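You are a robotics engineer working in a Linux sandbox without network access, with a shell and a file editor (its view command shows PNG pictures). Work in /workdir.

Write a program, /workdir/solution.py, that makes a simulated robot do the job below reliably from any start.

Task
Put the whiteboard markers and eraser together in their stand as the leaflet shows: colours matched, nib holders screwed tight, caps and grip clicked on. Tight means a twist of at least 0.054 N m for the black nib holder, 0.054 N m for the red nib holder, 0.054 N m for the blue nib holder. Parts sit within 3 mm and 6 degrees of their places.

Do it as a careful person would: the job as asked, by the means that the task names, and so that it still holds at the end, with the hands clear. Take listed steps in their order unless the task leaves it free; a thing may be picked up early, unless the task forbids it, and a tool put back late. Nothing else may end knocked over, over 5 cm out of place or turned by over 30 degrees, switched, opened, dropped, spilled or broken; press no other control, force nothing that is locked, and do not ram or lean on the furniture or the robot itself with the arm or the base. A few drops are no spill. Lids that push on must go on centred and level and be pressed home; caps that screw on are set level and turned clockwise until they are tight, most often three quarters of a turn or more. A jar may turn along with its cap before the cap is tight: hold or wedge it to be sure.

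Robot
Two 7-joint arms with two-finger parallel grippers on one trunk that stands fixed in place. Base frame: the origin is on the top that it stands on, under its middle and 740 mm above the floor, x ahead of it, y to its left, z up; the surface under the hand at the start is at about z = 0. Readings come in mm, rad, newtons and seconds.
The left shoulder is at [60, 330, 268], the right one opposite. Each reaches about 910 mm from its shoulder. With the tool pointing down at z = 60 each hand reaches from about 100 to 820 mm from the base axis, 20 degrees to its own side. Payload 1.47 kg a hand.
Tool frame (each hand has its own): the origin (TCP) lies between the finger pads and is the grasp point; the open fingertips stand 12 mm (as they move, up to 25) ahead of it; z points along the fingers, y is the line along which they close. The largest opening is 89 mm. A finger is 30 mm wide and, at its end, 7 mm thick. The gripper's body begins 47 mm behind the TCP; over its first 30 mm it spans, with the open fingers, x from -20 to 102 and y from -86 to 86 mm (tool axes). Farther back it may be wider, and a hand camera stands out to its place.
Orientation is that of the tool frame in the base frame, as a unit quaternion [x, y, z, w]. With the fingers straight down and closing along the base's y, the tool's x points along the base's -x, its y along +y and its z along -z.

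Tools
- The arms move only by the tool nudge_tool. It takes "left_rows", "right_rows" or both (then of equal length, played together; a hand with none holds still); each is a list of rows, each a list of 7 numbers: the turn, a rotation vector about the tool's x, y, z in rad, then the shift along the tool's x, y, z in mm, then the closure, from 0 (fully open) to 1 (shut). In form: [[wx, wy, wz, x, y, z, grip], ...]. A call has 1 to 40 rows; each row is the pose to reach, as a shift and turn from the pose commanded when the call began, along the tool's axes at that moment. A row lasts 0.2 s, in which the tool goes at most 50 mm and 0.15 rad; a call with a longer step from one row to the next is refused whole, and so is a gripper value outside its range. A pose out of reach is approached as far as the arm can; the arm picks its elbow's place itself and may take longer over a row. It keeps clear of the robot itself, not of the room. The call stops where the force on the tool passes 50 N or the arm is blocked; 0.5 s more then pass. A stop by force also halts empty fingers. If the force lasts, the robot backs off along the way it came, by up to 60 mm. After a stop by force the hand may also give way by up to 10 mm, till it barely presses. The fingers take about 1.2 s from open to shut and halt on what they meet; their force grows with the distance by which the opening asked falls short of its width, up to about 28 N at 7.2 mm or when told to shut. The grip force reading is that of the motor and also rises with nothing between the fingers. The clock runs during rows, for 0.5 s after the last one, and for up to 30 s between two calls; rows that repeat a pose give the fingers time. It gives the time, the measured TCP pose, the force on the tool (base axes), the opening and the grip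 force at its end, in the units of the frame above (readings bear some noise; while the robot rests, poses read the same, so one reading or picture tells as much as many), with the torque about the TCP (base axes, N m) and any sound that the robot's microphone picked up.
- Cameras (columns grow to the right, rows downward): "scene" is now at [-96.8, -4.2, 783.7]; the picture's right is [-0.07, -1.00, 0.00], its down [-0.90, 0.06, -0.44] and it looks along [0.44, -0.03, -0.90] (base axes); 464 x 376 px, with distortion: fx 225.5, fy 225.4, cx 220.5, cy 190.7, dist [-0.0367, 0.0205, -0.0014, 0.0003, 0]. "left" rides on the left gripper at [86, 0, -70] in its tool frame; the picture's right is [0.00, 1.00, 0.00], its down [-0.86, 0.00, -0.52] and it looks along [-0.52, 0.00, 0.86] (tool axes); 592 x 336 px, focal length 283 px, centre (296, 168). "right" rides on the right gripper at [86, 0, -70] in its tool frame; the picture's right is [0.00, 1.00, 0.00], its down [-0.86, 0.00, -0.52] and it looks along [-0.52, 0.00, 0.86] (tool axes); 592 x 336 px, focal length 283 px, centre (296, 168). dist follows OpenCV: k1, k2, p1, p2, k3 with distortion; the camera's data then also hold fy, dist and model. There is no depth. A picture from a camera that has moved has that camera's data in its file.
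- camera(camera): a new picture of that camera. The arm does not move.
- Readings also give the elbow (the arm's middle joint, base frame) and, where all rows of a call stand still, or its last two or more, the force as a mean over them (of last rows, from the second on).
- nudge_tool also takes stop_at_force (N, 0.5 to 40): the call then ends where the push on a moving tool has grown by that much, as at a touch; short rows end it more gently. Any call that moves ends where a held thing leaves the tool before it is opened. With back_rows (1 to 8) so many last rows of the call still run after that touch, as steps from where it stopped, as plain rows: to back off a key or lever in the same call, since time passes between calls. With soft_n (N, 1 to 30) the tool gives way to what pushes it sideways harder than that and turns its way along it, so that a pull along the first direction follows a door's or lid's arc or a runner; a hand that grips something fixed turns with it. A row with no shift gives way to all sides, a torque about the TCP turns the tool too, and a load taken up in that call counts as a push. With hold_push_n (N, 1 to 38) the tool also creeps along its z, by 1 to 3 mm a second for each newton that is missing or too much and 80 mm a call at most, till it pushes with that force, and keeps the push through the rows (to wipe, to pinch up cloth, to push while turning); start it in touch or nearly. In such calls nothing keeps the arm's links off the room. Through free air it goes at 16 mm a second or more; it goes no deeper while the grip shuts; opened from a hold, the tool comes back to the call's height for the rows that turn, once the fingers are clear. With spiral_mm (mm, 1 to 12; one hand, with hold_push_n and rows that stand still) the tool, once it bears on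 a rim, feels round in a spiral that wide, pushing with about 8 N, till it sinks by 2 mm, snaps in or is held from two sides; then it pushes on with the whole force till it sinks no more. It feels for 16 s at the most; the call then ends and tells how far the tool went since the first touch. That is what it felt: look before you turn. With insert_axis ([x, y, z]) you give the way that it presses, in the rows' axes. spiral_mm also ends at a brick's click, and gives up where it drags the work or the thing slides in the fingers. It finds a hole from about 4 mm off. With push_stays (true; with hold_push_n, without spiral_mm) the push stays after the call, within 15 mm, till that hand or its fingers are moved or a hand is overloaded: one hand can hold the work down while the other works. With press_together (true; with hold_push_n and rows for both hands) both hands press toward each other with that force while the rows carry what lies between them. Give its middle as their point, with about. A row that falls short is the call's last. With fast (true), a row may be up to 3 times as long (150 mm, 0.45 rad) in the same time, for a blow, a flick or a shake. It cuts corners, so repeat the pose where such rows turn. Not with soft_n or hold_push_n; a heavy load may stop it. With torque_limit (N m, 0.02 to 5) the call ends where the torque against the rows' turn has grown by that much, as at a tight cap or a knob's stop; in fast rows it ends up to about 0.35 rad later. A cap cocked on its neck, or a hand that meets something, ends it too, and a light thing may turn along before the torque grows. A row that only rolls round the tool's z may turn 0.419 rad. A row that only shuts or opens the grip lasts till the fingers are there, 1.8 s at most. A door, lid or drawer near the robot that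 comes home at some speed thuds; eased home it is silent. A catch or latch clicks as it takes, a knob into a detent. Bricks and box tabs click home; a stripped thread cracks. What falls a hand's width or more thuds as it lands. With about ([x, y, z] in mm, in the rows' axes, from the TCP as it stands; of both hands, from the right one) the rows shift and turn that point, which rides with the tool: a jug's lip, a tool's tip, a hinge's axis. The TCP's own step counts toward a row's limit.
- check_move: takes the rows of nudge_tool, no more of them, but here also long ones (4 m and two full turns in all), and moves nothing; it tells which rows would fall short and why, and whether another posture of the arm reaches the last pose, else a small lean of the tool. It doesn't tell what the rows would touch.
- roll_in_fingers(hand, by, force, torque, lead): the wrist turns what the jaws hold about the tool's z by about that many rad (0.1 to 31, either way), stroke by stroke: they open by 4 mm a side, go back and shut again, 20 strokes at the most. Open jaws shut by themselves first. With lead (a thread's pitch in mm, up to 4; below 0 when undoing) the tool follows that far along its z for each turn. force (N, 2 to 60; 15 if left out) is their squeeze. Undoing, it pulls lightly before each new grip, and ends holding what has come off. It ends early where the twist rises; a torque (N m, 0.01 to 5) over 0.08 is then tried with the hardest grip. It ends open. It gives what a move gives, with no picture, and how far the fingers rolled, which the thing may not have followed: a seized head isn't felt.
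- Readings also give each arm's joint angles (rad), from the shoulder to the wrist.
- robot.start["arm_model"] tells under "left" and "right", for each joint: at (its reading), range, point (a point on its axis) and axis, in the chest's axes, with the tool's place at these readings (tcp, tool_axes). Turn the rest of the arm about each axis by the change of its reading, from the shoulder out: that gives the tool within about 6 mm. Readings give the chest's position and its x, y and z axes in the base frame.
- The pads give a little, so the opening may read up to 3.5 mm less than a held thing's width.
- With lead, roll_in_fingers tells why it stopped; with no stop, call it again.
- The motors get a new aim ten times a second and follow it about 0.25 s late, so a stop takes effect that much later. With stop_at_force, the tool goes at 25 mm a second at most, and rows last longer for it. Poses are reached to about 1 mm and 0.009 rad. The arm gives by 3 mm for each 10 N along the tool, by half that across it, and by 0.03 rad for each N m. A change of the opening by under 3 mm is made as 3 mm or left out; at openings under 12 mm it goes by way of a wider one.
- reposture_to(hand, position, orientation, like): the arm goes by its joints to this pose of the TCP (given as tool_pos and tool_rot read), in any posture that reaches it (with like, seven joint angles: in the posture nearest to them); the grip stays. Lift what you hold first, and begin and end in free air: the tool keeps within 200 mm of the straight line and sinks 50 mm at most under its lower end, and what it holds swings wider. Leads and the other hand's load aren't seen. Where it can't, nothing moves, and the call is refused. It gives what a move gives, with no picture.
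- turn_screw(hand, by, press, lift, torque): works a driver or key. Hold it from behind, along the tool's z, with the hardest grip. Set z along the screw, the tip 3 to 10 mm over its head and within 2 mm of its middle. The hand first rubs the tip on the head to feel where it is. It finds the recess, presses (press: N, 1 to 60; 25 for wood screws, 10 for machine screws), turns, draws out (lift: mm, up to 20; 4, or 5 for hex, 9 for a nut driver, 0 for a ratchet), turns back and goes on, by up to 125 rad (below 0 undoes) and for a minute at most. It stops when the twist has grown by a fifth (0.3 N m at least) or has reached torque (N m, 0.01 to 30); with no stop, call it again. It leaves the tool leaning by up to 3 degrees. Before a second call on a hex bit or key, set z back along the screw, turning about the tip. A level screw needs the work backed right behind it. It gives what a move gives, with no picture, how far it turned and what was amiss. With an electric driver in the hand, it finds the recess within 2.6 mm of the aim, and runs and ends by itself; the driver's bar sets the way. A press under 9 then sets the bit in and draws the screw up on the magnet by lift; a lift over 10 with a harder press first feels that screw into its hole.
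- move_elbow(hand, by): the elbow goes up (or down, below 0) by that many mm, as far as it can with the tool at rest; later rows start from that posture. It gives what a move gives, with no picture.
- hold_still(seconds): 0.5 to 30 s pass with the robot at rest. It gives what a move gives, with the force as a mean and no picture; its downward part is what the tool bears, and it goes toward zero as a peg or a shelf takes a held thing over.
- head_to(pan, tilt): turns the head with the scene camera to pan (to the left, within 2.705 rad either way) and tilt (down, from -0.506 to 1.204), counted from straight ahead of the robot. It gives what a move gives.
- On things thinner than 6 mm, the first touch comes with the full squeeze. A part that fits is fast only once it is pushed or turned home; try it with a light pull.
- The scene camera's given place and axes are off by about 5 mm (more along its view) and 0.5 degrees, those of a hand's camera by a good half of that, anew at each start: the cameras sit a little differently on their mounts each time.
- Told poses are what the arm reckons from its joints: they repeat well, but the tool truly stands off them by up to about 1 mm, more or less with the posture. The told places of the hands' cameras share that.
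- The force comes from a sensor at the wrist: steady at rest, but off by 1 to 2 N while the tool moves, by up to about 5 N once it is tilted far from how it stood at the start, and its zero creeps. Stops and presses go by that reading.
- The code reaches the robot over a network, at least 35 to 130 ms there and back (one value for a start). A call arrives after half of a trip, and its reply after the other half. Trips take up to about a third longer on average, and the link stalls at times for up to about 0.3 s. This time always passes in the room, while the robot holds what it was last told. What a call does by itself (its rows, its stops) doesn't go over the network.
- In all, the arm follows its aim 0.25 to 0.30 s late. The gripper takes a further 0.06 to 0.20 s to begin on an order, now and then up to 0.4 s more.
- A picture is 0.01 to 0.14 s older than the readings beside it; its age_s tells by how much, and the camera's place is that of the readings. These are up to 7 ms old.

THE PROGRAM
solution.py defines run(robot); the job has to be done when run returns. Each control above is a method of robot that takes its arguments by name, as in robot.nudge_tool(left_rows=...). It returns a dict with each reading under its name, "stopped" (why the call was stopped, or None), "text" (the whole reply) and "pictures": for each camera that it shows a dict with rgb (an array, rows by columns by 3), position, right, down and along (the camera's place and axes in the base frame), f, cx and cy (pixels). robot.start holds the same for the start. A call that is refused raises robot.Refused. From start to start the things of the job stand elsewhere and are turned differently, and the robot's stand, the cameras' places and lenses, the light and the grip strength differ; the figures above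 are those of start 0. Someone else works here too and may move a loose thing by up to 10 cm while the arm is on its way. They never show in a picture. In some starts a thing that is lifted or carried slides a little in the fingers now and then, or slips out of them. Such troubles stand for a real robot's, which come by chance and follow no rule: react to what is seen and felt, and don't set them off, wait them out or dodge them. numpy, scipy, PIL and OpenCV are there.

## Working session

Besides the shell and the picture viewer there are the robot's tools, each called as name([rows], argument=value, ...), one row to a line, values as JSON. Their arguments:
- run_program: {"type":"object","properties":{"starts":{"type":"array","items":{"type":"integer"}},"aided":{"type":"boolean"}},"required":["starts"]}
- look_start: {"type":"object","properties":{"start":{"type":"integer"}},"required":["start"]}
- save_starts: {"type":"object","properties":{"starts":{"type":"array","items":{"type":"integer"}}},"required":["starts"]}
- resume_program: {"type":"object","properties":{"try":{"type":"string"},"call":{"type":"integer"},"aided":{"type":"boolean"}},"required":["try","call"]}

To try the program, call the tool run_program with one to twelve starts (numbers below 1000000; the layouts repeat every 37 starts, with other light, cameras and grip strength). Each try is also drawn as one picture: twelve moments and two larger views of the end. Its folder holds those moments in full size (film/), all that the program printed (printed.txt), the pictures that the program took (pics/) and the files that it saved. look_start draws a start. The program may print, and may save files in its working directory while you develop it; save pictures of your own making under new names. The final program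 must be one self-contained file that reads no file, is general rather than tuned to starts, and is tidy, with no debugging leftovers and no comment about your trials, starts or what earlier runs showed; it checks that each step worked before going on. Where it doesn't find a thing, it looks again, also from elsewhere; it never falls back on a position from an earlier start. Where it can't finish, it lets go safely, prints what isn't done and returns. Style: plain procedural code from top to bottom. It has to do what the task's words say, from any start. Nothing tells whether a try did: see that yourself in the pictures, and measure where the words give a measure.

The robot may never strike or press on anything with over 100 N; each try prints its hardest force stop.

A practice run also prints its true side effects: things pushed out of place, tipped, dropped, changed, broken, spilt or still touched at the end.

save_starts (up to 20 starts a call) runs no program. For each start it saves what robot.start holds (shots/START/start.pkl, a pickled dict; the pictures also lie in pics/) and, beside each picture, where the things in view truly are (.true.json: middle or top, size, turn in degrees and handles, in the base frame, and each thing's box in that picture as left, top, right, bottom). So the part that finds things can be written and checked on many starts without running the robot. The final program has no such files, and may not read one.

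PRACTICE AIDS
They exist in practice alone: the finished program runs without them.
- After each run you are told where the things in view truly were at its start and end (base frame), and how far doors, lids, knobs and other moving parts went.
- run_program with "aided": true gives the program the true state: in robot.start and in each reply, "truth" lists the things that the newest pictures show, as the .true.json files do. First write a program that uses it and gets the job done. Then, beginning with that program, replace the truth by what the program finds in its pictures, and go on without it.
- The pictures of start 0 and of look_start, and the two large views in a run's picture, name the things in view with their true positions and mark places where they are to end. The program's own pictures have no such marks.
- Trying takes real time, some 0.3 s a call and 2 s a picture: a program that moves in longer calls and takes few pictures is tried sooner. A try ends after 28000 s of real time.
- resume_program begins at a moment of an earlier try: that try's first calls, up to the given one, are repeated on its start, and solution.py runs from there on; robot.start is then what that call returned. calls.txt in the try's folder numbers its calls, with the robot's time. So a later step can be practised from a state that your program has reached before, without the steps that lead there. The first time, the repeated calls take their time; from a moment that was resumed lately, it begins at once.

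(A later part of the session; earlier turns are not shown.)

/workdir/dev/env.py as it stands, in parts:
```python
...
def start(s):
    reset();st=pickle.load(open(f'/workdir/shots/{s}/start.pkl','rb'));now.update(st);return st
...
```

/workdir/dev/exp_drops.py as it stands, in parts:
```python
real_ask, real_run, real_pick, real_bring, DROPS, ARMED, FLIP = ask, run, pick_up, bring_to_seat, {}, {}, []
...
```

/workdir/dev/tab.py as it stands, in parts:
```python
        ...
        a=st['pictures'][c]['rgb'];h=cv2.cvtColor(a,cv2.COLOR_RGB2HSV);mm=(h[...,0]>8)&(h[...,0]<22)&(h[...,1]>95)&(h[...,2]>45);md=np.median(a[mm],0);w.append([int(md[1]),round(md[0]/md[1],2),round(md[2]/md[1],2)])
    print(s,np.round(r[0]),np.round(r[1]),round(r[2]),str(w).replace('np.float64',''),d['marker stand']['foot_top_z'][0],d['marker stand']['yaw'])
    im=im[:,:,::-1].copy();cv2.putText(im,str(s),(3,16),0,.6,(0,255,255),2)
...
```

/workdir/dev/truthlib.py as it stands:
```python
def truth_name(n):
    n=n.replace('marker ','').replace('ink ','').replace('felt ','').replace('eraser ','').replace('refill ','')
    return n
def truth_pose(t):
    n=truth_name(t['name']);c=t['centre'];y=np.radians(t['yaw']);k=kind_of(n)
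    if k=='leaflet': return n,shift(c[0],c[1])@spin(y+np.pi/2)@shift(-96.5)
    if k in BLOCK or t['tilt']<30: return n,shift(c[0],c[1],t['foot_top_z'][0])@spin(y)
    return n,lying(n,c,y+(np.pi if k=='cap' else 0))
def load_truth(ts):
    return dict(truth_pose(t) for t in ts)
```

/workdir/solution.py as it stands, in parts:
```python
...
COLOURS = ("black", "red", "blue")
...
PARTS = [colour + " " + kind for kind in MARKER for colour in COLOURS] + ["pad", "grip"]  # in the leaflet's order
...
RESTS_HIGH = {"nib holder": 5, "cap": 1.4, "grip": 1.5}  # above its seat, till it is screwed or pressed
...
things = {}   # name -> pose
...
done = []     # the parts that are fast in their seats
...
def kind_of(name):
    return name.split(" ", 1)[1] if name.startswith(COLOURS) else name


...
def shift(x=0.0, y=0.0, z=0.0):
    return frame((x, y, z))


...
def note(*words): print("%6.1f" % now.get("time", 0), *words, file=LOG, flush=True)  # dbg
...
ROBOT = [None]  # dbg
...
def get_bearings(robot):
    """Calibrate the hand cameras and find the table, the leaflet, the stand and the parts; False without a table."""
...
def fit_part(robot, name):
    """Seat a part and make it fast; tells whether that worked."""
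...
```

```bash
cd /workdir && cat src/70_job.py && cat src/60_skills.py
```

```text
# ---------------------------------------------------------------------------------------- the job

def get_bearings(robot):
    """Calibrate the hand cameras and find the table, the leaflet, the stand and the parts; False without a table."""
    now.update({key: value for key, value in robot.start.items() if key != "pictures"})
    opening.update({hand: FULLY_OPEN for hand in HANDS})
    slots.update({colour + " " + kind: (x, y)
                  for kind, y in RACK_ROWS.items() for colour, x in zip(COLOURS, RACK_COLUMNS)})
    racked.extend(slots)
    for hand in HANDS:
        calibrate(prepare(hand, robot.start["pictures"][hand]))
    views = [prepare("scene", robot.start["pictures"]["scene"])]
    for pan in (0.0, -0.9, 0.9, None):
        find_table(views)
        if "table" in room:
            find_leaflet(views)
        if "leaflet" in things or pan is None:
            break
        ask(robot, "head_to", pan=pan, tilt=1.0)
        views.append(take_picture(robot, "scene"))
    if "table" not in room:
        return False
    if find(robot, []):  # from far off, the rack's two rows may be mistaken for each other
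        look_from(robot, plan_view(middle_of("rack") + 40 * UP, 270, (0.2, 0.5)))
    find(robot, PARTS)
    for hand, aside in itertools.product(HANDS, (150, 300, 0)):
        if calibration[hand] < WELL_CALIBRATED:
            look_from(robot, plan_view(MIDDLE + (0, SIDE[hand] * aside, 0), 350, (0.3, 0.5), hands=[hand]))
    return True


def bring_to_seat(robot, name):
    """Fetch a part and put it in its seat; one that lies awkwardly is first moved to a free spot."""
    moves = misses = rakes = glances = 0
    for _ in range(12):
        if moves == 6 or not find(robot, [name]) or name in seated:
            break
        if kind_of(name) in ("cap", "pad", "grip") and abs(things[name][2, 2]) < 0.5 and glances < 2 + 2 * moves:
            tell_ends_apart(robot, name)
            if name not in things or missing_holders():
                glances += 1
                continue
        plan = plan_pick(name)
        note("plan", name, plan and plan[1], CHOICE[0])  # dbg
        awkward = not plan or (plan[0] > 3.2 and not moves and name not in racked)
        may_lean = name in slots and not is_upright(things[name])
        if awkward or (not moves and (may_lean or (kind_of(name) == "cap" and name not in oriented))):
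            plan, awkward = plan_move(name), True
        by_the_nib = plan and kind_of(name) == "nib holder" and abs(plan[3][1][:3, 1] @ things[name][:3, 2]) > 0.8
        if not plan or (by_the_nib and rakes < 3) or (misses == 3 and name not in racked):
            make_room(robot, name)
            misses, rakes = 0, rakes + 1
        elif not pick_up(robot, name, plan):
            misses += 1
        else:
            sounds.clear()
            if not awkward and put_in(robot, plan[1]):
                seated.append(name)
                break
            lay_down(robot, plan[1])
            moves, misses = moves + 1, 0
    return name in seated


def fit_part(robot, name):
    """Seat a part and make it fast; tells whether that worked."""
    fasten = {"nib holder": screw_tight, "cap": press_home, "grip": press_home}.get(kind_of(name))
    for attempt in range(5):
        if not (name in seated or bring_to_seat(robot, name)) or not find(robot, []):
            return False
        if fasten and fasten(robot, name):
            return True
        if not is_in_place(robot, name):
            note("NOT IN PLACE", name)  # dbg
            lose_track(name)
        elif not fasten:
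            return True
        elif attempt % 2 and fasten is press_home:
            move_aside(robot, name)
    return False


def run(robot):
    ROBOT[0] = robot  # dbg
    if not get_bearings(robot):
        print("Nothing is done: the table was not found.")
        return
    steps = [list(parts) for _, parts in itertools.groupby(PARTS, kind_of)]
    for name in [name for parts in steps for name in 2 * parts] + PARTS:  # what fails is tried again
        if name not in done: note("=====", name)  # dbg
        if name not in done and RESTS_ON[name] in done + ["stand"] and fit_part(robot, name):
            done.append(name)
            things[name] = shift(z=-RESTS_HIGH.get(kind_of(name), 0)) @ things[name]
    left_over = [name for name in PARTS
                 if name not in done or (kind_of(name) in ("cap", "grip") and not is_in_place(robot, name))]
    for hand in HANDS:
        stand_aside(robot, hand)
    take_picture(robot, "scene"); note("FINAL", FINAL())  # dbg
    if left_over:
        print("Not done: " + ", ".join(left_over))
    else:
        print("The markers and the eraser are together in their stand.")
# ---------------------------------------------------------------------------------------- looking

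def arrive(robot, plan):
    """Go to the first pose of a plan; where that fails, the plan is shunned from then on."""
    _, hand, chain, poses = plan
    if travel(robot, hand, chain) and settle(robot, hand, poses[0], 1.5):
        return True
    note("not arrived", hand, chain[0], joints_of(hand))  # dbg
    shunned.append(plan)
    return False


def arrive_by(robot, planner):
    """Plan and go, anew where the way proves shut; gives the plan that got there, or None."""
    for _ in range(3):
        plan = planner()
        if not plan or arrive(robot, plan):
            return plan
    return None


def look(robot, hand, focus=None, earlier=()):
    view = take_picture(robot, hand)
    take_stock([*earlier, view], focus)
    return view


def look_from(robot, plan, focus=None, earlier=()):
    """Carry out a plan for a view; gives the picture, or None."""
    if plan is None:
        return None
    set_fingers(robot, plan[1], FULLY_OPEN)
    return look(robot, plan[1], focus, earlier) if arrive(robot, plan) else None


def scan(robot, names):
    """Look over the table, outward from where the things were last seen, till they and the holders are found."""
    cells, spare = table_cells(25)
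    doubt, views = 1.0 * (spare > 0), []
    for attempt in range(50):
        sought = next((name for name in missing_holders() + names if name not in things), None)
        if not sought or len(views) == 24:
            break
        off = np.linalg.norm((cells - last_seen.get(sought, MIDDLE))[:, :2], axis=1)
        likely = np.exp(-off / (200 + 5 * len(views) ** 2)) * doubt
        candidates = np.argsort(-likely)[:300:3]
        nearness = np.exp(-np.linalg.norm(cells[candidates, None] - cells, axis=2) ** 2 / 150 ** 2)
        spot = cells[candidates[np.argmax(nearness @ likely * doubt[candidates])]]
        doubt[np.linalg.norm(cells - spot, axis=1) < 60] *= 0.3
        headings = ALL_ROUND[::2] + chance.random()
        away = 270 if sought in last_seen and len(views) < 2 else 400
        some = headings if len(views) < 6 else chance.permutation(headings)[:4]
        if attempt % 5 == 2 and sought in let_go_at and "stand" in things:  # it may have dropped on its seat
            spot, away, some = seated_top_of(sought), 240, chance.permutation(headings)[:4]
        elif attempt % 2 and sought in glimpsed:
            spot, away = glimpsed.pop(sought), 300
        note("find", sought, "spot", spot, "doubt %.0f" % doubt.sum())  # dbg
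        plan = plan_view(spot, away, (0.3, 0.65), some) or plan_view(spot, 290, (0.1, 0.5, 0.9), headings)
        view = look_from(robot, plan, earlier=views[-4:])
        if view:
            views.append(view)
            doubt[well_seen(view, cells)] *= 0.06
    return all(name in things for name in missing_holders() + names)


def find(robot, names):
    """Make sure of the things' places; the stand and the rack come first, as the parts are told from them."""
    return scan(robot, []) and scan(robot, names)


def is_in_place(robot, name):
    """See that a part stands in its seat: from where the nearer hand is, and in doubt from better places."""
    view, denials = look(robot, min(HANDS, key=lambda hand: distance(tool_of(hand), things[name]))), 0
    if kind_of(name) == "cartridge" and steepness(view, middle_of(name)) > 0.97:
        view = None  # from straight above, one that leans on its barrel looks the same
    for slants in ((0.65, 0.9), (0.5, 0.8), None):
        shown = is_shown(view, name, things[name]) if view and "stand" in things else None
        denials += shown is False
        if shown or denials == 2 or slants is None or not find(robot, []):
            return shown or not denials
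        view = look_from(robot, plan_view(seated_top_of(name), 210, slants, ALL_ROUND[::2] + chance.random()))


def tell_ends_apart(robot, name):
    """Look at a lying cap, or at a block on edge, from either end, till it is clear which is the lower one."""
    for slant, side in ((0.95, 0), (0.95, 0.4), (0.78, 0.55)):
        if name in oriented or name not in things:
            return
        axis = heading_of(things[name][:3, 2])
        headings = [axis + turn + offset for turn in (0, np.pi) for offset in {-side, side}]
        look_from(robot, plan_view(middle_of(name), 190, (slant,), headings, skip=[name]), name)


# --------------------------------------------------------------------------------------- handling

def grips(hand, thickness):
    return -3.5 < width_of(hand) - thickness < 2


def holds_well(hand):
    """The fingers close further when a part has slid to their edge."""
    return hand in held and width_of(hand) > girth[hand] - 1.3


def height_over(hand, pose):
    return tool_of(hand)[2, 3] - pose[2, 3]


def bear(robot, hand, unloaded, push, aim=None):
    """Bring the tool's push to a force (base axes), in small steps that may keep it over an aim."""
    give, was_missing = 0.52, 0
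    for _ in range(14):
        here, missing = tool_of(hand), push + force_on(hand) - unloaded
        if abs(missing[2]) < 2 and np.linalg.norm(missing[:2]) < 2 + (aim is not None) * abs(push[2]) / 6:
            return
        if missing[2] * was_missing < -6:  # overshot: the arm is stiff in this posture
            give = max(0.55 * give, 0.25)
        target, was_missing = here if aim is None else aim, missing[2]
        move = np.clip((target - here)[:3, 3] + 0.3 * missing, -2.5, 2.5)
        move[2] = np.clip(give * missing[2], -4.5, 6)
        nudge(robot, hand, [row_for(hand, np.cross(here[:3, 2], target[:3, 2]) @ here[:3, :3], move @ here[:3, :3])])
        note("   bear", push, force_on(hand) - unloaded, (tool_of(hand) - target)[:3, 3], sounds[-1:])  # dbg


def ease_off(robot, hand, unloaded, aim=None):
    bear(robot, hand, unloaded, np.zeros(3), aim)


def squeezed(name, tool):
    """The pose of a part that lay askew between the fingers, once they have turned it into line with them."""
    turn = wrap(2 * (heading_of(tool[:3, 1]) - heading_of(things[name][:3, 2])) + np.pi) / 2
    return frame(waist_of(name)) @ spin(turn) @ frame(-waist_of(name)) @ things[name]


def pick_up(robot, name, plan):
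    """Take a part as planned, after a last look at it."""
    _, hand, _, (above, tool) = plan
    believed, width = things[name], span_of(name, tool)
    set_fingers(robot, hand, width)
    if not arrive(robot, plan):
        return False
    look(robot, hand, name)
    if name not in things:
        return False
    change = things[name] @ inverse(believed)
    above, tool = change @ above, change @ tool
    if (distance(things[name], believed) > 15 or np.linalg.norm(turn_between(things[name], believed)) > 0.3
            or hand_room(tool, hand_balls(width), obstacles([name])) < -3):
        note("moved", name, believed[:3, 3], things[name][:3, 3])  # dbg
        return False
    if settle(robot, hand, above) and not glide(robot, hand, tool, 5, stop_at_force=5):
        note("touched", name, (tool_of(hand) - tool)[:3, 3], force_on(hand))  # dbg
        glide(robot, hand, shift(z=1.5) @ tool_of(hand))
    elif is_at(hand, tool, 4):
        settle(robot, hand, tool)
    if not is_at(hand, tool, 4) or np.linalg.norm((tool_of(hand) - tool)[:2, 3]) > 2.5:
        note("SHORT", name, (tool_of(hand) - tool)[:3, 3])  # dbg
        shunned.append(plan)
        glide(robot, hand, above, 12)
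        return False
    set_fingers(robot, hand, 0)
    note("gripped", name, hand, width_of(hand), (tool_of(hand) - tool)[:3, 3], force_on(hand))  # dbg
    askew = 0.15 < abs(tool[:3, 1] @ things[name][:3, 2]) < 0.985
    thinnest = STEM if askew and kind_of(name) == "nib holder" else min(thickness_of(name), width - FINGER_GAP)
    if thinnest - 3.5 < width_of(hand) < width - FINGER_GAP + 5:
        (taken_upright.add if is_upright(things[name]) else taken_upright.discard)(name)
        pose = squeezed(name, tool) if askew and width_of(hand) < thickness_of(name) + 4 else things[name]
        held[hand], girth[hand] = (name, inverse(tool) @ pose), width_of(hand)
        above = above @ inverse(tool) @ tool_of(hand)
    else:
        set_fingers(robot, hand, width)
    lose_track(name)
    let_go_at.pop(name, None)
    glide(robot, hand, above, 12)
    slide = slide_of(look(robot, hand), hand) if hand in held and name in BLOCK else 0
    if abs(slide) > 8:
        note("SLID", name, slide)  # dbg
        held[hand] = name, held[hand][1] @ shift(slide)
        lay_down(robot, hand)
    return hand in held


def rake_out(robot, name, plan):
    """Push or roll a part to where the fingers can get round it; afterwards it has to be found anew."""
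    (_, hand, _, (above, start, end)), believed = plan, middle_of(name)
    set_fingers(robot, hand, 0)
    if not arrive(robot, plan):
        return
    look(robot, hand, name)
    if name in things and np.linalg.norm(middle_of(name) - believed) < 4:
        if not glide(robot, hand, start, 2.5, stop_at_force=3) and is_at(hand, start, 9):
            step_through(robot, hand, [-2 * UP])  # on the part's top: bear down enough to take it along
        note("rake", name, (tool_of(hand) - start)[:3, 3], force_on(hand), (end - start)[:3, 3], start[:3, 2])  # dbg
        goal = end @ inverse(start) @ tool_of(hand)
        if not is_at(hand, start, 9) or not glide(robot, hand, goal, 5, stop_at_force=7):
            shunned.append(plan)
        note("raked", name, (tool_of(hand) - end)[:3, 3], force_on(hand))  # dbg
        glide(robot, hand, above @ inverse(start) @ tool_of(hand), 12)
        lose_track(name)


def release(robot, hand, name, pose, way_out):
    """Open the fingers from a part that now rests at the pose, and draw them away."""
    held.pop(hand, None)
    things[name], trust[name], let_go_at[name] = pose, 1, middle_of(name, pose)
    if name in BLOCK:  # it may topple, and has to be looked at again
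        del trust[name]
        oriented.pop(name, None)
    set_fingers(robot, hand, width_of(hand) + FINGER_GAP)
    glide(robot, hand, way_out, 12)


def lay_down(robot, hand):
    """Set the part in a hand down on a free spot of the table; failing that, on whatever is below it."""
    for _ in range(4):
        plan = hand in held and find(robot, []) and hand in held and plan_laying(hand)
        if plan and arrive(robot, plan) and hand in held:
            (name, grasp), (above, tool), unloaded = held[hand], plan[3], force_on(hand)
            if is_bare(look(robot, hand), middle_of(name, tool @ grasp)):
                glide(robot, hand, shift(z=20) @ tool, 8, stop_at_force=4)
                glide(robot, hand, tool, 2.5, stop_at_force=3)
            if hand in held and height_over(hand, tool) < 15:
                ease_off(robot, hand, unloaded)
                release(robot, hand, name, shift(z=-0.5) @ tool @ grasp, above)
                note("laid", name, things[name][:3, 3])  # dbg
                return
            glide(robot, hand, above)
            shunned.append(plan)
    if hand in held:
        (name, grasp), above = held[hand], tool_of(hand)
        note("LAST RESORT", name, above[:3, 3])  # dbg
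        glide(robot, hand, shift(z=-above[2, 3]) @ above, 8, stop_at_force=3)
        release(robot, hand, name, tool_of(hand) @ grasp, above)
        lose_track(name)


def move_aside(robot, name):
    """Take a part and set it down on a free spot; tells whether there was a way to take it."""
    plan = plan_move(name)
    if plan and pick_up(robot, name, plan):
        lay_down(robot, plan[1])
    return bool(plan)


def make_room(robot, name):
    """Free a part that the fingers can't get round: move its loose neighbours away, or else rake it out."""
    away = {other: gaps(np.vstack(body_of(other)), np.array(solids_of(name))).min()
            for other in PARTS if other in things and other not in [name, *seated, *racked]}
    if not any(move_aside(robot, other) for other in sorted(away, key=away.get) if away[other] < 40):
        plan = name not in racked and plan_rake(name)
        if plan:
            rake_out(robot, name, plan)
        elif not any(move_aside(robot, other) for other in sorted(away, key=away.get) if 40 <= away[other] < 90):
            lose_track(name)


def line_up(robot, hand):
    """Look at the stand and the held part, and bring the part over its seat; gives the poses of seating."""
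    for _ in range(3):
        if not holds_well(hand):
            return None
        look(robot, hand)
        if "stand" not in things:
            return None
        name, grasp = held[hand]
        turn = heading_of((inverse(seat_of(name)) @ tool_of(hand) @ grasp)[:2, 0])
        if kind_of(name) in BLOCK:
            turn = np.round(turn / np.pi) * np.pi
        poses = seating(name, seat_of(name) @ spin(turn) @ inverse(grasp))
        if not is_at(hand, poses[1], 25) or hand_room(poses[2], hand_balls(width_of(hand)), obstacles([name])) < -5:
            return None
        if is_at(hand, poses[1], 4):
            return poses
        settle(robot, hand, poses[1])
    return None


def tap_round(robot, hand, spots):
    """Press the held part lightly on what it rests on, at one spot after another; tells whether it sank."""
    sunk = tool_of(hand)[2, 3] - 1.6
    step_through(robot, hand, [(0, 0, -2), (0, 0, -3.5)])
    for x, y in np.diff(spots, axis=0, append=spots[:1]):
        note("   tap", "%.1f" % (tool_of(hand)[2, 3] - sunk - 1.6), tool_of(hand)[:2, 3], force_on(hand))  # dbg
        if not holds_well(hand) or tool_of(hand)[2, 3] < sunk:
            break
        step_through(robot, hand, [(0, 0, 5.5), (x, y, 5.5), (x, y, 5.5), (x, y, 2), (x, y, 0)])
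    return tool_of(hand)[2, 3] < sunk


def wriggle(robot, hand, unloaded):
    """Feel for a barrel's socket in a spiral, and twist the barrel where it sticks; tells whether it sank."""
    grasp, sunk = held[hand][1], tool_of(hand)[2, 3] - 7
    nudge(robot, hand, [row_for(hand)] * 2, hold_push_n=6, spiral_mm=4, insert_axis=(-grasp[:3, 2]).tolist())
    for turn in (0.3, -0.3, -0.3, 0.3):
        note("   tap", "%.1f" % (tool_of(hand)[2, 3] - sunk - 7), tool_of(hand)[:2, 3], force_on(hand))  # dbg
        if not holds_well(hand) or tool_of(hand)[2, 3] < sunk:
            break
        bear(robot, hand, unloaded, -5 * UP)
        nudge(robot, hand, [row_for(hand, turn * k / 3 * grasp[:3, 2]) for k in (1, 2, 3)], about=grasp[:3, 3].tolist())
    return tool_of(hand)[2, 3] < sunk


def level_shift(tool, across, along):
    return shift(*(across * np.cross(tool[:3, 1], UP) + along * tool[:3, 1]))


def feel_slide(robot, hand, above, name):
    """Touch the held part on the rim of its seat; gives how much lower it hangs in the fingers than was thought."""
    balls, solids = hand_balls(width_of(hand)), obstacles([RESTS_ON[name]])
    starts = [level_shift(above, *side * np.array(ON_RIM[kind_of(name)])) @ above for side in (1, -1)]
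    start = max(starts, key=lambda pose: hand_room(shift(z=-WAITS_ABOVE) @ pose, balls, solids))
    settle(robot, hand, start, stop_at_force=5)
    touched = not glide(robot, hand, shift(z=-WAITS_ABOVE - 5.5) @ start, 2.5, stop_at_force=3.5)
    slide = height_over(hand, start) + WAITS_ABOVE
    note("felt", touched, "%.1f" % slide, force_on(hand))  # dbg
    glide(robot, hand, start)
    return slide if touched else 0


def lower_into_seat(robot, hand, let_go, entrance):
    """Lower the held part till it rests, feeling for the way in where it meets a rim; tells whether it is in."""
    kind, unloaded = kind_of(held[hand][0]), force_on(hand)
    hangs = kind == "cartridge"
    for _ in range(6):
        lowest = shift(z=-height_over(hand, let_go) - (0 if hangs else 5)) @ tool_of(hand)
        rests = not glide(robot, hand, lowest, 2.5, stop_at_force=3.5) or (force_on(hand) - unloaded)[2] > 1.5
        height = height_over(hand, let_go)
        deep = height < SEATED_WITHIN[kind] or "snap" in sounds
        note("down", kind, rests, (tool_of(hand) - let_go)[:3, 3], force_on(hand) - unloaded, width_of(hand))  # dbg
        astray = height > entrance + 12 or (hangs and height < entrance - 4.5)  # that low, it is beside the barrel
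        if not holds_well(hand) or not rests or astray or (deep and kind != "nib holder"):
            break
        if kind == "barrel":
            sank = wriggle(robot, hand, unloaded)
        else:
            spread = TAP_SPREAD[kind] * (1 if height > entrance - 8 else 0.5)
            sank = tap_round(robot, hand, THREAD_TAPS[:6 if height < 0.7 else None] if deep else RIM_TAPS * spread)
        ease_off(robot, hand, unloaded)
        if not sank:
            break
    ease_off(robot, hand, unloaded)
    if kind == "nib holder":  # one that sinks nowhere has caught its thread, and would draw the barrel out with it
        return hand in held and rests and (deep or holds_well(hand) and height < entrance + 3)
    return holds_well(hand) and deep and (rests or hangs)


def put_in(robot, hand):
    """Bring the held part into its seat and let it go there."""
    name, grasp = held[hand]
    kind = kind_of(name)
    plan = arrive_by(robot, lambda: find(robot, []) and holds_well(hand) and plan_seating(hand, name, grasp))
    if not plan or not holds_well(hand) or not settle(robot, hand, plan[3][1], stop_at_force=5):
        return False
    for attempt, offset in enumerate((0, 4.5, -4.5)):
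        poses = line_up(robot, hand)
        if not poses:
            break
        high, above, let_go = (level_shift(pose, offset, 0) @ pose for pose in poses)
        entrance = (above - let_go)[2, 3] - WAITS_ABOVE
        if kind in ON_RIM:
            let_go = shift(z=feel_slide(robot, hand, above, name)) @ let_go
        ready = settle(robot, hand, above, stop_at_force=5) and holds_well(hand)
        if ready and lower_into_seat(robot, hand, let_go, entrance):
            release(robot, hand, name, waiting_pose_of(name), high)
            return True
        upside_down = kind == "cap" and attempt and height_over(hand, let_go) > 20
        settle(robot, hand, shift(z=-height_over(hand, above)) @ tool_of(hand))
        if hand in held and upside_down:
            held[hand], oriented[name] = (name, end_for_end(name, grasp)), 0
            break
    glide(robot, hand, shift(z=-height_over(hand, plan[3][0])) @ tool_of(hand))
    return False


def over_seat(robot, name, plan, width):
    """Go above a part that waits in its seat and look again; gives the plan's poses, brought up to date."""
    if plan is None:
        return None
    planned = seat_of(name)
    set_fingers(robot, plan[1], max(width, 40))
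    if not arrive(robot, plan):
        return None
    view = look(robot, plan[1])
    if "stand" not in things or distance(seat_of(name), planned) > 12 or is_shown(view, name, things[name]) is False:
        return None
    set_fingers(robot, plan[1], width)
    poses = [seat_of(name) @ inverse(planned) @ pose for pose in plan[3]]
    return poses if settle(robot, plan[1], poses[0]) else None


def twist(robot, hand, angle, **options):
    count = int(abs(angle) / 0.4) + 1
    nudge(robot, hand, [row_for(hand, (0, 0, angle * k / count)) for k in range(1, count + 1)], **options)


def screw_tight(robot, name):
    """Run a nib holder down under a light push, then twist it home."""
    plan = plan_strokes(name)
    poses = over_seat(robot, name, plan, STEM + FINGER_GAP)
    if not poses:
        return False
    hand, start, stroke = plan[1], poses[1], sum(turn_between(a, b)[2] for a, b in zip(poses, poses[1:]))
    turned, hard_turn, tight = 0.0, 0.0, False
    while not tight and stroke > 0.4 and turned < 2.5 * RUN_DOWN and hard_turn < min(4 * stroke + 2, 14):
        aim = shift(z=max(RESTS_HIGH["nib holder"] + 2.5 - turned * PITCH / (2 * np.pi), 2)) @ start
        if not settle(robot, hand, aim, **({} if turned else {"stop_at_force": 5})):
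            if now["stopped"]:
                break
            start, stroke = start @ spin(0.15), stroke - 0.15  # the arm falls short of the stroke's start
            continue
        unloaded = force_on(hand)
        set_fingers(robot, hand, 0)
        note("stroke", name, hand, "%.1f of %.1f" % (turned, stroke), width_of(hand), force_on(hand) - unloaded, joints_of(hand), TWIST(name))  # dbg
        if not STEM - 3.5 < width_of(hand) < thickness_of(name) + 2:
            break
        if turned < RUN_DOWN or not grips(hand, STEM):
            twist(robot, hand, stroke, hold_push_n=6 if turned < RUN_DOWN else 14)
            note("   turned", (tool_of(hand) - poses[1])[:3, 3], force_on(hand) - unloaded, now[hand + "_moment"])  # dbg
        else:
            hard_turn += stroke
            tight = twist_home(robot, hand, aim, unloaded, stroke)
        made = wrap(heading_of(aim[:2, 0]) - heading_of(tool_of(hand)[:2, 0]), -0.5)
        turned, stroke = turned + made, stroke if made > stroke - 0.2 else made - 0.15
        ease_off(robot, hand, unloaded, aim)
        set_fingers(robot, hand, STEM + FINGER_GAP)
        if not tight:
            twist(robot, hand, -made)
    if not tight:
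        shunned.append(plan)
    note("screwed", name, tight, TWIST(name))  # dbg
    set_fingers(robot, hand, STEM + FINGER_GAP)
    glide(robot, hand, shift(z=50) @ tool_of(hand), 12)
    return tight


def twist_home(robot, hand, aim, unloaded, stroke):
    """One stroke with the barrel wedged in its socket; tells whether the twist rose well past tight.

    The push goes down and along the stand, toward its middle, where it can neither slide nor tip it.
    """
    slack, steps, high_readings = now[hand + "_moment"][2], max(int(stroke / 0.3), 6), 0
    bear(robot, hand, unloaded, -30 * UP, aim)
    for count in range(steps):
        bear(robot, hand, unloaded, min(6 + 0.5 * count, 10) * things["stand"][:3, 0] - 32 * UP)
        twist(robot, hand, stroke / steps)
        high_readings += count > 0 and now[hand + "_moment"][2] - slack > 1.35 * TIGHT
        note("   hard", (tool_of(hand) - aim)[:3, 3], force_on(hand) - unloaded, now[hand + "_moment"], slack, TWIST(seated[-1]))  # dbg
        if high_readings == 2:
            break
    bear(robot, hand, unloaded, -30 * UP)
    return high_readings == 2


def press_home(robot, name):
    """Press on a cap or the grip with shut fingers till it snaps on."""
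    plan = plan_press(name)
    poses = over_seat(robot, name, plan, 0)
    if not poses:
        return False
    hand, (above, tool) = plan[1], poses
    unloaded = force_on(hand)
    if glide(robot, hand, shift(z=10) @ tool, 5, stop_at_force=4):
        glide(robot, hand, shift(z=-4) @ tool, 1.5, stop_at_force=3)
    aim = tool_of(hand)
    note("press", name, (aim - tool)[:3, 3], force_on(hand) - unloaded)  # dbg
    if -2.5 < height_over(hand, tool) < 5:
        for force in (10, 16, 22, 28, 33, 37, 41, 44):
            bear(robot, hand, unloaded, -force * UP, aim)
            if "snap" in sounds and force > 25:
                break
    ease_off(robot, hand, unloaded, aim)
    glide(robot, hand, above, 12)
    return "snap" in sounds
```

resume_program(try="062_start893", call=976, aided=true)

```text
start 893: the program crashed; ended at 1510 s after 0 calls; force stops 0; side effects: none; picture: runs/066_start893/film.png
truly, at the start (base frame, mm): marker stand middle [166.0, 21.0, 18.0], turned 64.0 degrees; black marker barrel middle [374.0, 229.0, 48.0], turned -86.0 degrees; black ink cartridge middle [434.0, 178.0, 49.0], turned -86.0 degrees; red marker barrel middle [378.0, 174.0, 48.0], turned -86.0 degrees; red ink cartridge middle [426.0, 288.0, 49.0], turned -86.0 degrees; blue marker barrel middle [370.0, 284.0, 48.0], turned -86.0 degrees; blue ink cartridge middle [430.0, 233.0, 49.0], turned -86.0 degrees; felt pad middle [331.0, -21.0, 9.0], turned 79.0 degrees; black nib holder middle [328.0, -121.0, 9.0], turned -152.0 degrees; black marker cap middle [235.0, -174.0, 11.0], turned -160.0 degrees; red nib holder middle [410.0, 85.0, 9.0], turned 120.0 degrees; red marker cap middle [362.0, -292.0, 11.0], turned 135.0 degrees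; blue nib holder middle [254.0, -328.0, 9.0], turned -148.0 degrees; blue marker cap middle [298.0, -229.0, 11.0], turned 43.0 degrees; eraser grip middle [477.0, -219.0, 10.0], turned 22.0 degrees; refill rack middle [402.0, 231.0, 15.0], turned -86.0 degrees
truly, at the end (base frame, mm): marker stand middle [168.0, 18.0, 18.0], turned 66.0 degrees; black marker barrel middle [111.0, -87.0, 51.0], turned 49.0 degrees; black ink cartridge middle [186.0, -184.0, 6.0], turned 95.0 degrees; red marker barrel middle [238.0, -121.0, 10.0], turned -131.0 degrees; red ink cartridge middle [134.0, -46.0, 51.0], turned 59.0 degrees; blue marker barrel middle [159.0, 18.0, 51.0], turned 27.0 degrees; blue ink cartridge middle [276.0, -27.0, 6.0], turned -149.0 degrees; felt pad middle [332.0, -21.0, 9.0], turned 81.0 degrees; black nib holder middle [44.0, 84.0, 9.0], turned -112.0 degrees; black marker cap middle [250.0, -212.0, 10.0], turned 111.0 degrees; red nib holder middle [354.0, -159.0, 9.0], turned -47.0 degrees; red marker cap middle [296.0, -88.0, 11.0], turned -39.0 degrees; blue nib holder middle [589.0, -489.0, 9.0], turned 29.0 degrees; blue marker cap middle [298.0, -229.0, 11.0], turned 43.0 degrees; leaflet middle [617.0, 69.0, 133.0], turned -93.0 degrees; refill rack middle [401.0, 231.0, 15.0], turned -86.0 degrees
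Traceback (most recent call last):
  File "solution.py", line 2439, in run
    print(name, fit_part(robot, name))
                ~~~~~~~~^^^^^^^^^^^^^
  File "solution.py", line 2375, in fit_part
    if not (name in seated or bring_to_seat(robot, name)) or not find(robot, []):
                              ~~~~~~~~~~~~~^^^^^^^^^^^^^
  File "solution.py", line 2342, in bring_to_seat
    if moves == 6 or not find(robot, [name]) or name in seated:
                         ~~~~^^^^^^^^^^^^^^^
  File "solution.py", line 1899, in find
    return scan(robot, []) and scan(robot, names)
                               ~~~~^^^^^^^^^^^^^^
  File "solution.py", line 1875, in scan
    off = np.linalg.norm((cells - last_seen.get(sought, MIDDLE))[:, :2], axis=1)
                          ~~~~~~^~~~~~~~~~~~~~~~~~~~~~~~~~~~~~~
TypeError: unsupported operand type(s) for -: 'float' and 'NoneType'
```

```bash
cd /workdir && r=$(ls -d runs/066_*) && grep -vE " (picture|follow|noted|hold|tap|bear) " $r/log.txt | sed 's/np.float64//g; s/  */ /g' | cut -c1-130 | head -60
```

```text
1509.8 ===== red cap
```

```bash
cd /workdir && cat dev/exp_drops.py && cat dev/build.sh
```

```text
real_ask, real_run, real_pick, real_bring, DROPS, ARMED, FLIP = ask, run, pick_up, bring_to_seat, {}, {}, []


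def drop(robot, hand):
    ARMED.pop(hand, None)
    note("DROP", held[hand][0], tool_of(hand)[:3, 3])
    set_fingers(robot, hand, width_of(hand) + 8); set_fingers(robot, hand, 0)


def ask(robot, control, **arguments):
    reply = real_ask(robot, control, **arguments)
    hand = arguments.get("hand")
    if control == "reposture_to" and reply and hand in ARMED and hand in held:
        ARMED[hand] -= 1
        if ARMED[hand] <= 0:
            drop(robot, hand)
            reply = dict(reply, stopped="the held thing left the tool")
    return reply


def pick_up(robot, name, plan):
    ARMED.clear()
    if real_pick(robot, name, plan) and name in DROPS and name not in FLIP:
        ARMED[plan[1]] = DROPS.pop(name)
        if ARMED[plan[1]] == 0:
            drop(robot, plan[1])
    return plan[1] in held


def bring_to_seat(robot, name):
    if name in FLIP and find(robot, [name]):
        tell_ends_apart(robot, name)
        if name in things and name in oriented:
            things[name], oriented[name] = end_for_end(name, things[name]), 9
            plan = plan_pick(name)
            if plan and pick_up(robot, name, plan):
                taken_upright.add(name); lay_down(robot, plan[1]); note("FLIPPED", name)
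                taken_upright.discard(name)
                if name in things: lose_track(name)
            elif name in things:
                things[name] = end_for_end(name, things[name])
            oriented.pop(name, None)
        FLIP.clear()
    return real_bring(robot, name)


def run(robot):
    luck = np.random.default_rng(int(abs(robot.start["left_tool_pos"][0] * 10)))
    DROPS.update({name: int(luck.choice([0, 1, 1, 2, 2, 3])) for name in PARTS if luck.random() < 0.6})
    FLIP.append(PARTS[9 + luck.integers(3)]); DROPS.pop(FLIP[0], None)
    note("DROPS", DROPS, FLIP)
    real_run(robot)
#!/bin/bash
# build.sh        -> solution.py with logging ;  build.sh final -> stripped
cd /workdir/src
if [ "$1" = final ]; then cat 10_* [2-9]*.py | grep -v '# dbg$' > ../solution.py
else cat 10_* 05_* [2-9]*.py ../dev/truthlib.py > ../solution.py; fi
cd ..; python3 -m py_compile solution.py && rm -rf __pycache__; wc -l solution.py
```

```bash
cd /workdir && cat src/50_planning.py
```

```text
# --------------------------------------------------------------------------------------- planning
# A plan is (cost, hand, chain of postures, tool poses): the arm travels to the first pose and goes
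# on to the others in straight lines.

def first_of(plans):
    return next(filter(None, plans), None)


def easiest(hands, choices, width, skip=(), caution=1.0):
    """The best plan for any of the hands through any of the lists of poses, or None."""
    balls, solids, plans = hand_balls(width), obstacles(skip), []
    for poses in choices:
        if all(hand_room(pose, balls, solids) > 0 for pose in poses[::-1]):
            found = [(chain_through(hand, poses, balls, solids, caution), hand) for hand in hands]
            plans += [(way[0], hand, way[1], poses) for way, hand in found if way]
    return min(plans, key=lambda plan: plan[0], default=None)


def plan_view(point, away, slants, headings=ALL_ROUND[::2], hands=HANDS, skip=()):
    """The best plan to see a point from that far off, along a line that nothing crosses."""
    blockers = np.vstack([obstacles(skip, cautious=False), MAST, FEET, *COLUMN.values()])
    choices = []
    for slant, heading in itertools.product(slants, headings):
        line = point - np.linspace(25, away, 30)[:, None] * pointing_down(point, heading, slant)[:3, 2]
        if gaps(line, blockers).min() > 12:
            choices.append([pointing_down(line[-1], heading, slant - CAMERA_TILT) @ inverse(frame(CAMERA))])
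    return easiest([hand for hand in hands if hand not in held], choices, FULLY_OPEN)


def finger_corners(tool, name):
    return carry(tool, box((-15, 15), [0], [fingertips(thickness_of(name))]))


def lowered(tool, name, height):
    """The tool pose, moved up or down till the lowest corner of its fingers is at the height."""
    return shift(z=height - finger_corners(tool, name)[:, 2].min()) @ tool


def pinching(name, point, heading, lean, height):
    """A tool pose whose fingers reach down to the height and bear on the part around the point."""
    offset = shift(-np.clip(20 * lean, -15, 15), 0, -fingertips(thickness_of(name)))
    return lowered(pointing_down(point, heading, lean) @ offset, name, height)


def poking(point, heading, lean):
    """A tool pose whose shut fingers touch the point with their tips, or with their lower corner if they lean."""
    return pointing_down(point, heading, lean) @ shift(-15 * np.sign(lean), 0, -fingertips(0))


def span_of(name, tool):
    """The opening that lets the fingers of a tool pose pass a part."""
    return 2 * abs(carry(inverse(tool), np.vstack(body_of(name)))[:, 1]).max() + FINGER_GAP


def block_grasps_of(name, foot):
    """The ways to take a block with the fingers ending so far above its bottom.

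    One that isn't flat and right way up is taken aslant near an end: a quarter turn of the hand then
    sets it on end, or from there lays it flat.
    """
    pose = things[name]
    leans, spots = (0, -0.2, 0.2, -0.4, 0.4, -0.65, 0.65), (0, -18, 18, -34, 34, -42, 42)
    if not is_upright(pose):
        leans, spots = (-0.8, -0.65, -0.95, 0, 0.3), (18, 34)
    if abs(pose[2, 0]) < 0.9:
        pose = shift(z=level_of(name)) @ standing(middle_of(name), heading_of(pose[:3, 0]))
    ways = [(3 * abs(lean - leans[0]) + max(lean, 0) + abs(along) / 40,
             [pose @ spin(turn) @ pinching(name, (along, 0, 0), 0, lean, foot) for turn in (0, np.pi)])
            for lean in leans for along in spots]
    return sorted(ways, key=lambda way: way[0])


def grasps_of(name):
    """The ways to take a part, as it rests now, for seating: (penalty, tool poses that hold it alike)."""
    kind, pose = kind_of(name), things[name]
    if kind in BLOCK:
        return block_grasps_of(name, FINGER_FOOT[kind]) if is_upright(pose) and level_of(name) < 5 else []
    if is_upside_down(pose):
        return []
    if is_upright(pose):
        height, depth = UPRIGHT_GRASP[kind]
        forms = [(lean, 0, depth) for lean in (0, -0.3, 0.3, -0.6, -0.85, 0.6, 0.85)]
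        forms += [(lean, 7 * np.sign(lean), 6) for lean in (-0.6, -0.85, 0.6, 0.85)]  # by the fingers' corner
        point, tips = carry(pose, (0, 0, height)), fingertips(thickness_of(name))
        return [(1.5 * abs(lean) + max(lean, 0) + abs(aside) / 7,
                 [pointing_down(point, heading, lean) @ shift(aside, 0, depth - tips) for heading in ALL_ROUND])
                for lean, aside, depth in forms]
    ways, along = [], np.array([*pose[:2, 2], 0])
    for penalty, turn, lean in LYING_GRASPS:
        tool = pinching(name, pose[:3, 3], heading_of(along) + turn, lean, level_of(name) + TABLE_GAP)
        excess = carry(inverse(pose), finger_corners(tool, name))[:, 2].min() - FINGER_FOOT[kind]
        ways.append((penalty, [shift(*(-excess * along / (along @ along))) @ tool]))
    return ways


def plain_grasps_of(name):
    """The ways to take a part just to move it."""
    kind, pose = kind_of(name), things[name]
    if kind in BLOCK:
        return block_grasps_of(name, TABLE_GAP + 1)
    if is_upright(pose):
        return grasps_of(name)
    if is_upside_down(pose):  # taken aslant, it is laid flat by a quarter turn of the hand
        point, back = carry(pose, (0, 0, length_of(name) - 14)), shift(z=-3 - fingertips(thickness_of(name)))
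        return [(0, [pointing_down(point, heading, lean) @ back for heading in ALL_ROUND]) for lean in (-0.8, 0.8)]
    forms = [(0, skew) for skew in (0, -0.25, 0.25, -0.5, 0.5, -0.8, 0.8, -1.1, 1.1, -1.3, 1.3)]
    forms += [(along, 0) for along in (-26, 26) if name in slots]
    ways = [(abs(lean) + 3 * abs(skew) + abs(along) / 100,
             [pinching(name, waist_of(name) + along * pose[:3, 2], heading_of(pose[:3, 2]) + turn + skew,
                       lean, level_of(name) + TABLE_GAP) for turn in (0, np.pi)])
            for lean in (0, -0.3, 0.3, -0.6, 0.6, 0.72, -0.9, -1.15) for along, skew in forms]
    return sorted([way for way in ways if span_of(name, way[1][0]) < FULLY_OPEN - 4], key=lambda way: way[0])


def seating(name, tool):
    """From the tool pose that has a held part in its seat: the poses to come by, to wait at and to let go."""
    kind = kind_of(name)
    let_go = shift(z=RESTS_HIGH.get(kind, 0)) @ tool
    if kind == "cartridge":
        let_go = lowered(tool, name, ENTRANCE[kind] + 3)
    return [shift(z=ENTRANCE[kind] + above - SEAT[kind]) @ tool for above in (55, WAITS_ABOVE)] + [let_go]


def plan_seating(hand, name, grasp):
    turns = (0, np.pi) if kind_of(name) in BLOCK else ALL_ROUND
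    choices = [seating(name, seat_of(name) @ spin(turn) @ inverse(grasp)) for turn in turns]
    return first_of(easiest([hand], choices, thickness_of(name) + FINGER_GAP, [name], caution) for caution in CAUTIONS)


def plan_pick(name, to_seat=True, seatings=None, caution=1.0):
    """The best plan to take a part, if need be so that the same hand can seat it; or None."""
    best, seatings = None, {} if seatings is None else seatings
    for way, (penalty, tools) in enumerate(grasps_of(name) if to_seat else plain_grasps_of(name)):
        approaches = [[[shift(z=HOVER) @ tool, tool] for tool in tools]]
        if name not in racked:
            approaches.append([[tool @ shift(z=-HOVER), tool] for tool in tools])
        for hand, choices in itertools.product(HANDS, approaches):
            limit = (best[0] if best else np.inf) - penalty - 0.3 * (choices is not approaches[0])
            pick = limit > 0.6 and easiest([hand], choices, span_of(name, tools[0]), [name], caution)
            if not pick or pick[0] + 0.3 > limit:
                continue
            if to_seat and (hand, way) not in seatings:
                seatings[hand, way] = plan_seating(hand, name, inverse(pick[3][1]) @ things[name])
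            place = seatings[hand, way] if to_seat else pick
            if place and pick[0] + place[0] < limit:
                best = (penalty + pick[0] + place[0], *pick[1:])
                CHOICE[0] = (round(penalty, 2), round(pick[0], 2), round(place[0], 2))  # dbg
    return best


def plan_move(name):
    """The best plan to take a part just to move it, with less room to spare if need be; or None."""
    return first_of(plan_pick(name, to_seat=False, caution=caution) for caution in CAUTIONS)


def ways_out(name):
    """Strokes of a fingertip that would free a part, as (start, move, leans): from behind it, else on its top."""
    body, middle, ways = np.vstack(body_of(name)), waist_of(name), []
    around = np.vstack([row for other in things if other != name for row in solids_of(other)] + [MAST, FEET])
    axis = heading_of(things[name][:3, 0 if name in BLOCK or is_upright(things[name]) else 2])
    travels, leans = np.array([0, 15, 30, 45, 60, 90, 130]), (0, -0.35, 0.35, -0.7, 0.7, -1)
    for turn in ALL_ROUND[::3]:
        ahead, aside = rotation_z(axis + turn)[:, :2].T
        spare = np.array([gaps(body + far * ahead, around).min() for far in travels])
        safe = over_table(middle + travels[:, None] * ahead, 70) | (ahead @ (MIDDLE - middle) > 0)
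        passable = np.cumprod((spare > spare[0] - 1.5) & safe)
        gains = (spare - spare[0]) * passable - np.maximum(travels - 60, 0) / 4
        gain, far = gains.max(), travels[gains.argmax()]
        if gain > 6:
            behind = middle + (((body - middle) @ ahead).min() - 20) * ahead + (body[:, 2].min() + 3 - middle[2]) * UP
            gain *= chance.uniform(0.6, 1)  # so that a stroke that does no good isn't all that is ever tried
            ways += [(gain + 100, behind + offset * aside, (far + 20) * ahead, leans) for offset in (0, -6, 6)]
            if name in BLOCK or not is_upright(things[name]):
                top = middle + ((body[:, 2].max() - middle[2] if name in BLOCK else thickness_of(name) / 2) - 4) * UP
                move = (far if name in BLOCK or abs(np.sin(turn)) < 0.5 else 45) * ahead
                ways += [(gain / rank / handicap, top + offset * ahead, move, some)
                         for rank, offset in ((2, -8), (3, -3), (5, 3), (8, 8))
                         for handicap, some in ((1, leans[:1]), (3, leans[1:]))]
    return [way[1:] for way in sorted(ways, key=lambda way: -way[0])]


def plan_rake(name):
    """The best plan to get a part out of a nook with shut fingers, by pushing it or by rolling it under them."""
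    for (start, move, leans), caution in itertools.product(ways_out(name), CAUTIONS[::2]):
        tools = [lowered(poking(start, heading, lean), name, start[2])
                 for heading in ALL_ROUND[::2] + chance.random() for lean in leans]
        if start[2] < middle_of(name)[2]:
            tools = [tool for tool in tools if hand_room(tool, hand_balls(0), np.array(solids_of(name))) > 0]
        choices = [[shift(z=20) @ tool @ shift(z=-35), tool, shift(*move) @ tool] for tool in tools]
        plan = easiest(HANDS, choices, 0, [name], caution)
        if plan:
            return plan
    return None


def table_cells(step):
    """Points on the table within reach, and how far each is from the things and the robot's feet."""
    xs = np.arange(-1000, 1301, step)
    cells = np.stack(np.meshgrid(xs, xs - 150, [10.0], indexing="ij"), -1).reshape(-1, 3)
    in_reach = np.min([np.linalg.norm((cells - SHOULDER[hand])[:, :2], axis=1) for hand in HANDS], 0) < 850
    cells = cells[in_reach & over_table(cells)]
    solids = np.vstack([row for name in things for row in solids_of(name)] + [MAST, FEET])
    return cells, gaps(cells, solids).min(1)


def laid_pose(hand, point, heading):
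    """How a held part can be set down: a round one as it was taken, a block as near to right way up as may be."""
    name, grasp = held[hand]
    if name in BLOCK:
        return min(ways_to_rest(name, point, heading), key=lambda pose: max((pose @ inverse(grasp))[2, 2], -0.5))
    if name in taken_upright:
        return standing(point, heading) if grasp[2, 2] < 0 else end_for_end(name, standing(point, heading))
    return lying(name, point, heading) @ spin(-heading_of(grasp[2, :2]))


def plan_laying(hand):
    """The best plan to set a held part down on a free spot from which it can be seated, or None."""
    name, grasp = held[hand]
    cells, spare = table_cells(60)
    for _, _, _, poses in shunned:
        spare = np.minimum(spare, np.linalg.norm((cells - poses[-1][:3, 3])[:, :2], axis=1))
    cells = cells[(spare > 70) & over_table(cells, 120)]
    cells = cells[np.argsort(np.linalg.norm(cells - MIDDLE, axis=1))]
    best, seatings = None, {}
    for count, cell in enumerate(cells[:60:2]):
        for heading in ALL_ROUND[::3] + chance.random():
            pose = laid_pose(hand, cell, heading)
            tool = shift(z=0.5) @ pose @ inverse(grasp)
            plan = easiest([hand], [[shift(z=HOVER) @ tool, tool]], thickness_of(name) + FINGER_GAP)
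            if plan and (not best or plan[0] + 1 < best[0]):
                things[name] = pose
                later = "stand" in things and plan_pick(name, name not in BLOCK or is_upright(pose), seatings)
                del things[name]
                cost = plan[0] + (later[0] if later else 8)
                best = (cost, *plan[1:]) if not best or cost < best[0] else best
        if best and best[0] < 1.6 + 0.25 * count:
            break
    return best


def plan_strokes(name):
    """The best plan to twist a nib holder: above it, then on it from a stroke's start to its end."""
    point = carry(seat_of(name), (0, 0, COLLAR + fingertips(STEM)))
    cramped = [(CAUTIONS[-1], stroke) for stroke in (0.9, 0.6)]
    for caution, stroke in [*itertools.product(CAUTIONS, (4.1, 2.9, 2.1, 1.3)), *cramped]:
        choices = [[pointing_down(point + 50 * UP, heading)]
                   + [pointing_down(point, heading - turn) for turn in np.linspace(0, stroke, int(stroke / 0.45) + 2)]
                   + [pointing_down(point + 50 * UP, heading - stroke)] for heading in ALL_ROUND]
        plan = easiest(HANDS, choices, STEM + FINGER_GAP, [name], caution)
        if plan:
            return plan
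    return None


def plan_press(name):
    """The best plan to press on the middle of a part with shut fingers."""
    top = seated_top_of(name)
    for caution, leans in itertools.product(CAUTIONS, ([0], [-0.3, 0.3])):
        tools = [poking(top, heading, lean) for heading in ALL_ROUND for lean in leans]
        plan = easiest(HANDS, [[shift(z=45) @ tool, tool] for tool in tools], 0, [name, RESTS_ON[name]], caution)
        if plan:
            return plan
    return None
```

```bash
cd /workdir && dev/build.sh && cat dev/exp_drops.py >> solution.py && cat >> solution.py <<'EOF'


def run(robot):
    ROBOT[0] = robot
    colour = COLOURS[int(abs(robot.start["left_tool_pos"][0] * 10)) % 3]
    FLIP.append(colour + " cap")
    get_bearings(robot)
    for name in [name for name in PARTS if name.startswith(colour)]:
        note("=====", name)
        if fit_part(robot, name):
            done.append(name)
            things[name] = shift(z=-RESTS_HIGH.get(kind_of(name), 0)) @ things[name]
    print(done)
EOF
python3 -m py_compile solution.py
```

```text
2418 solution.py
```

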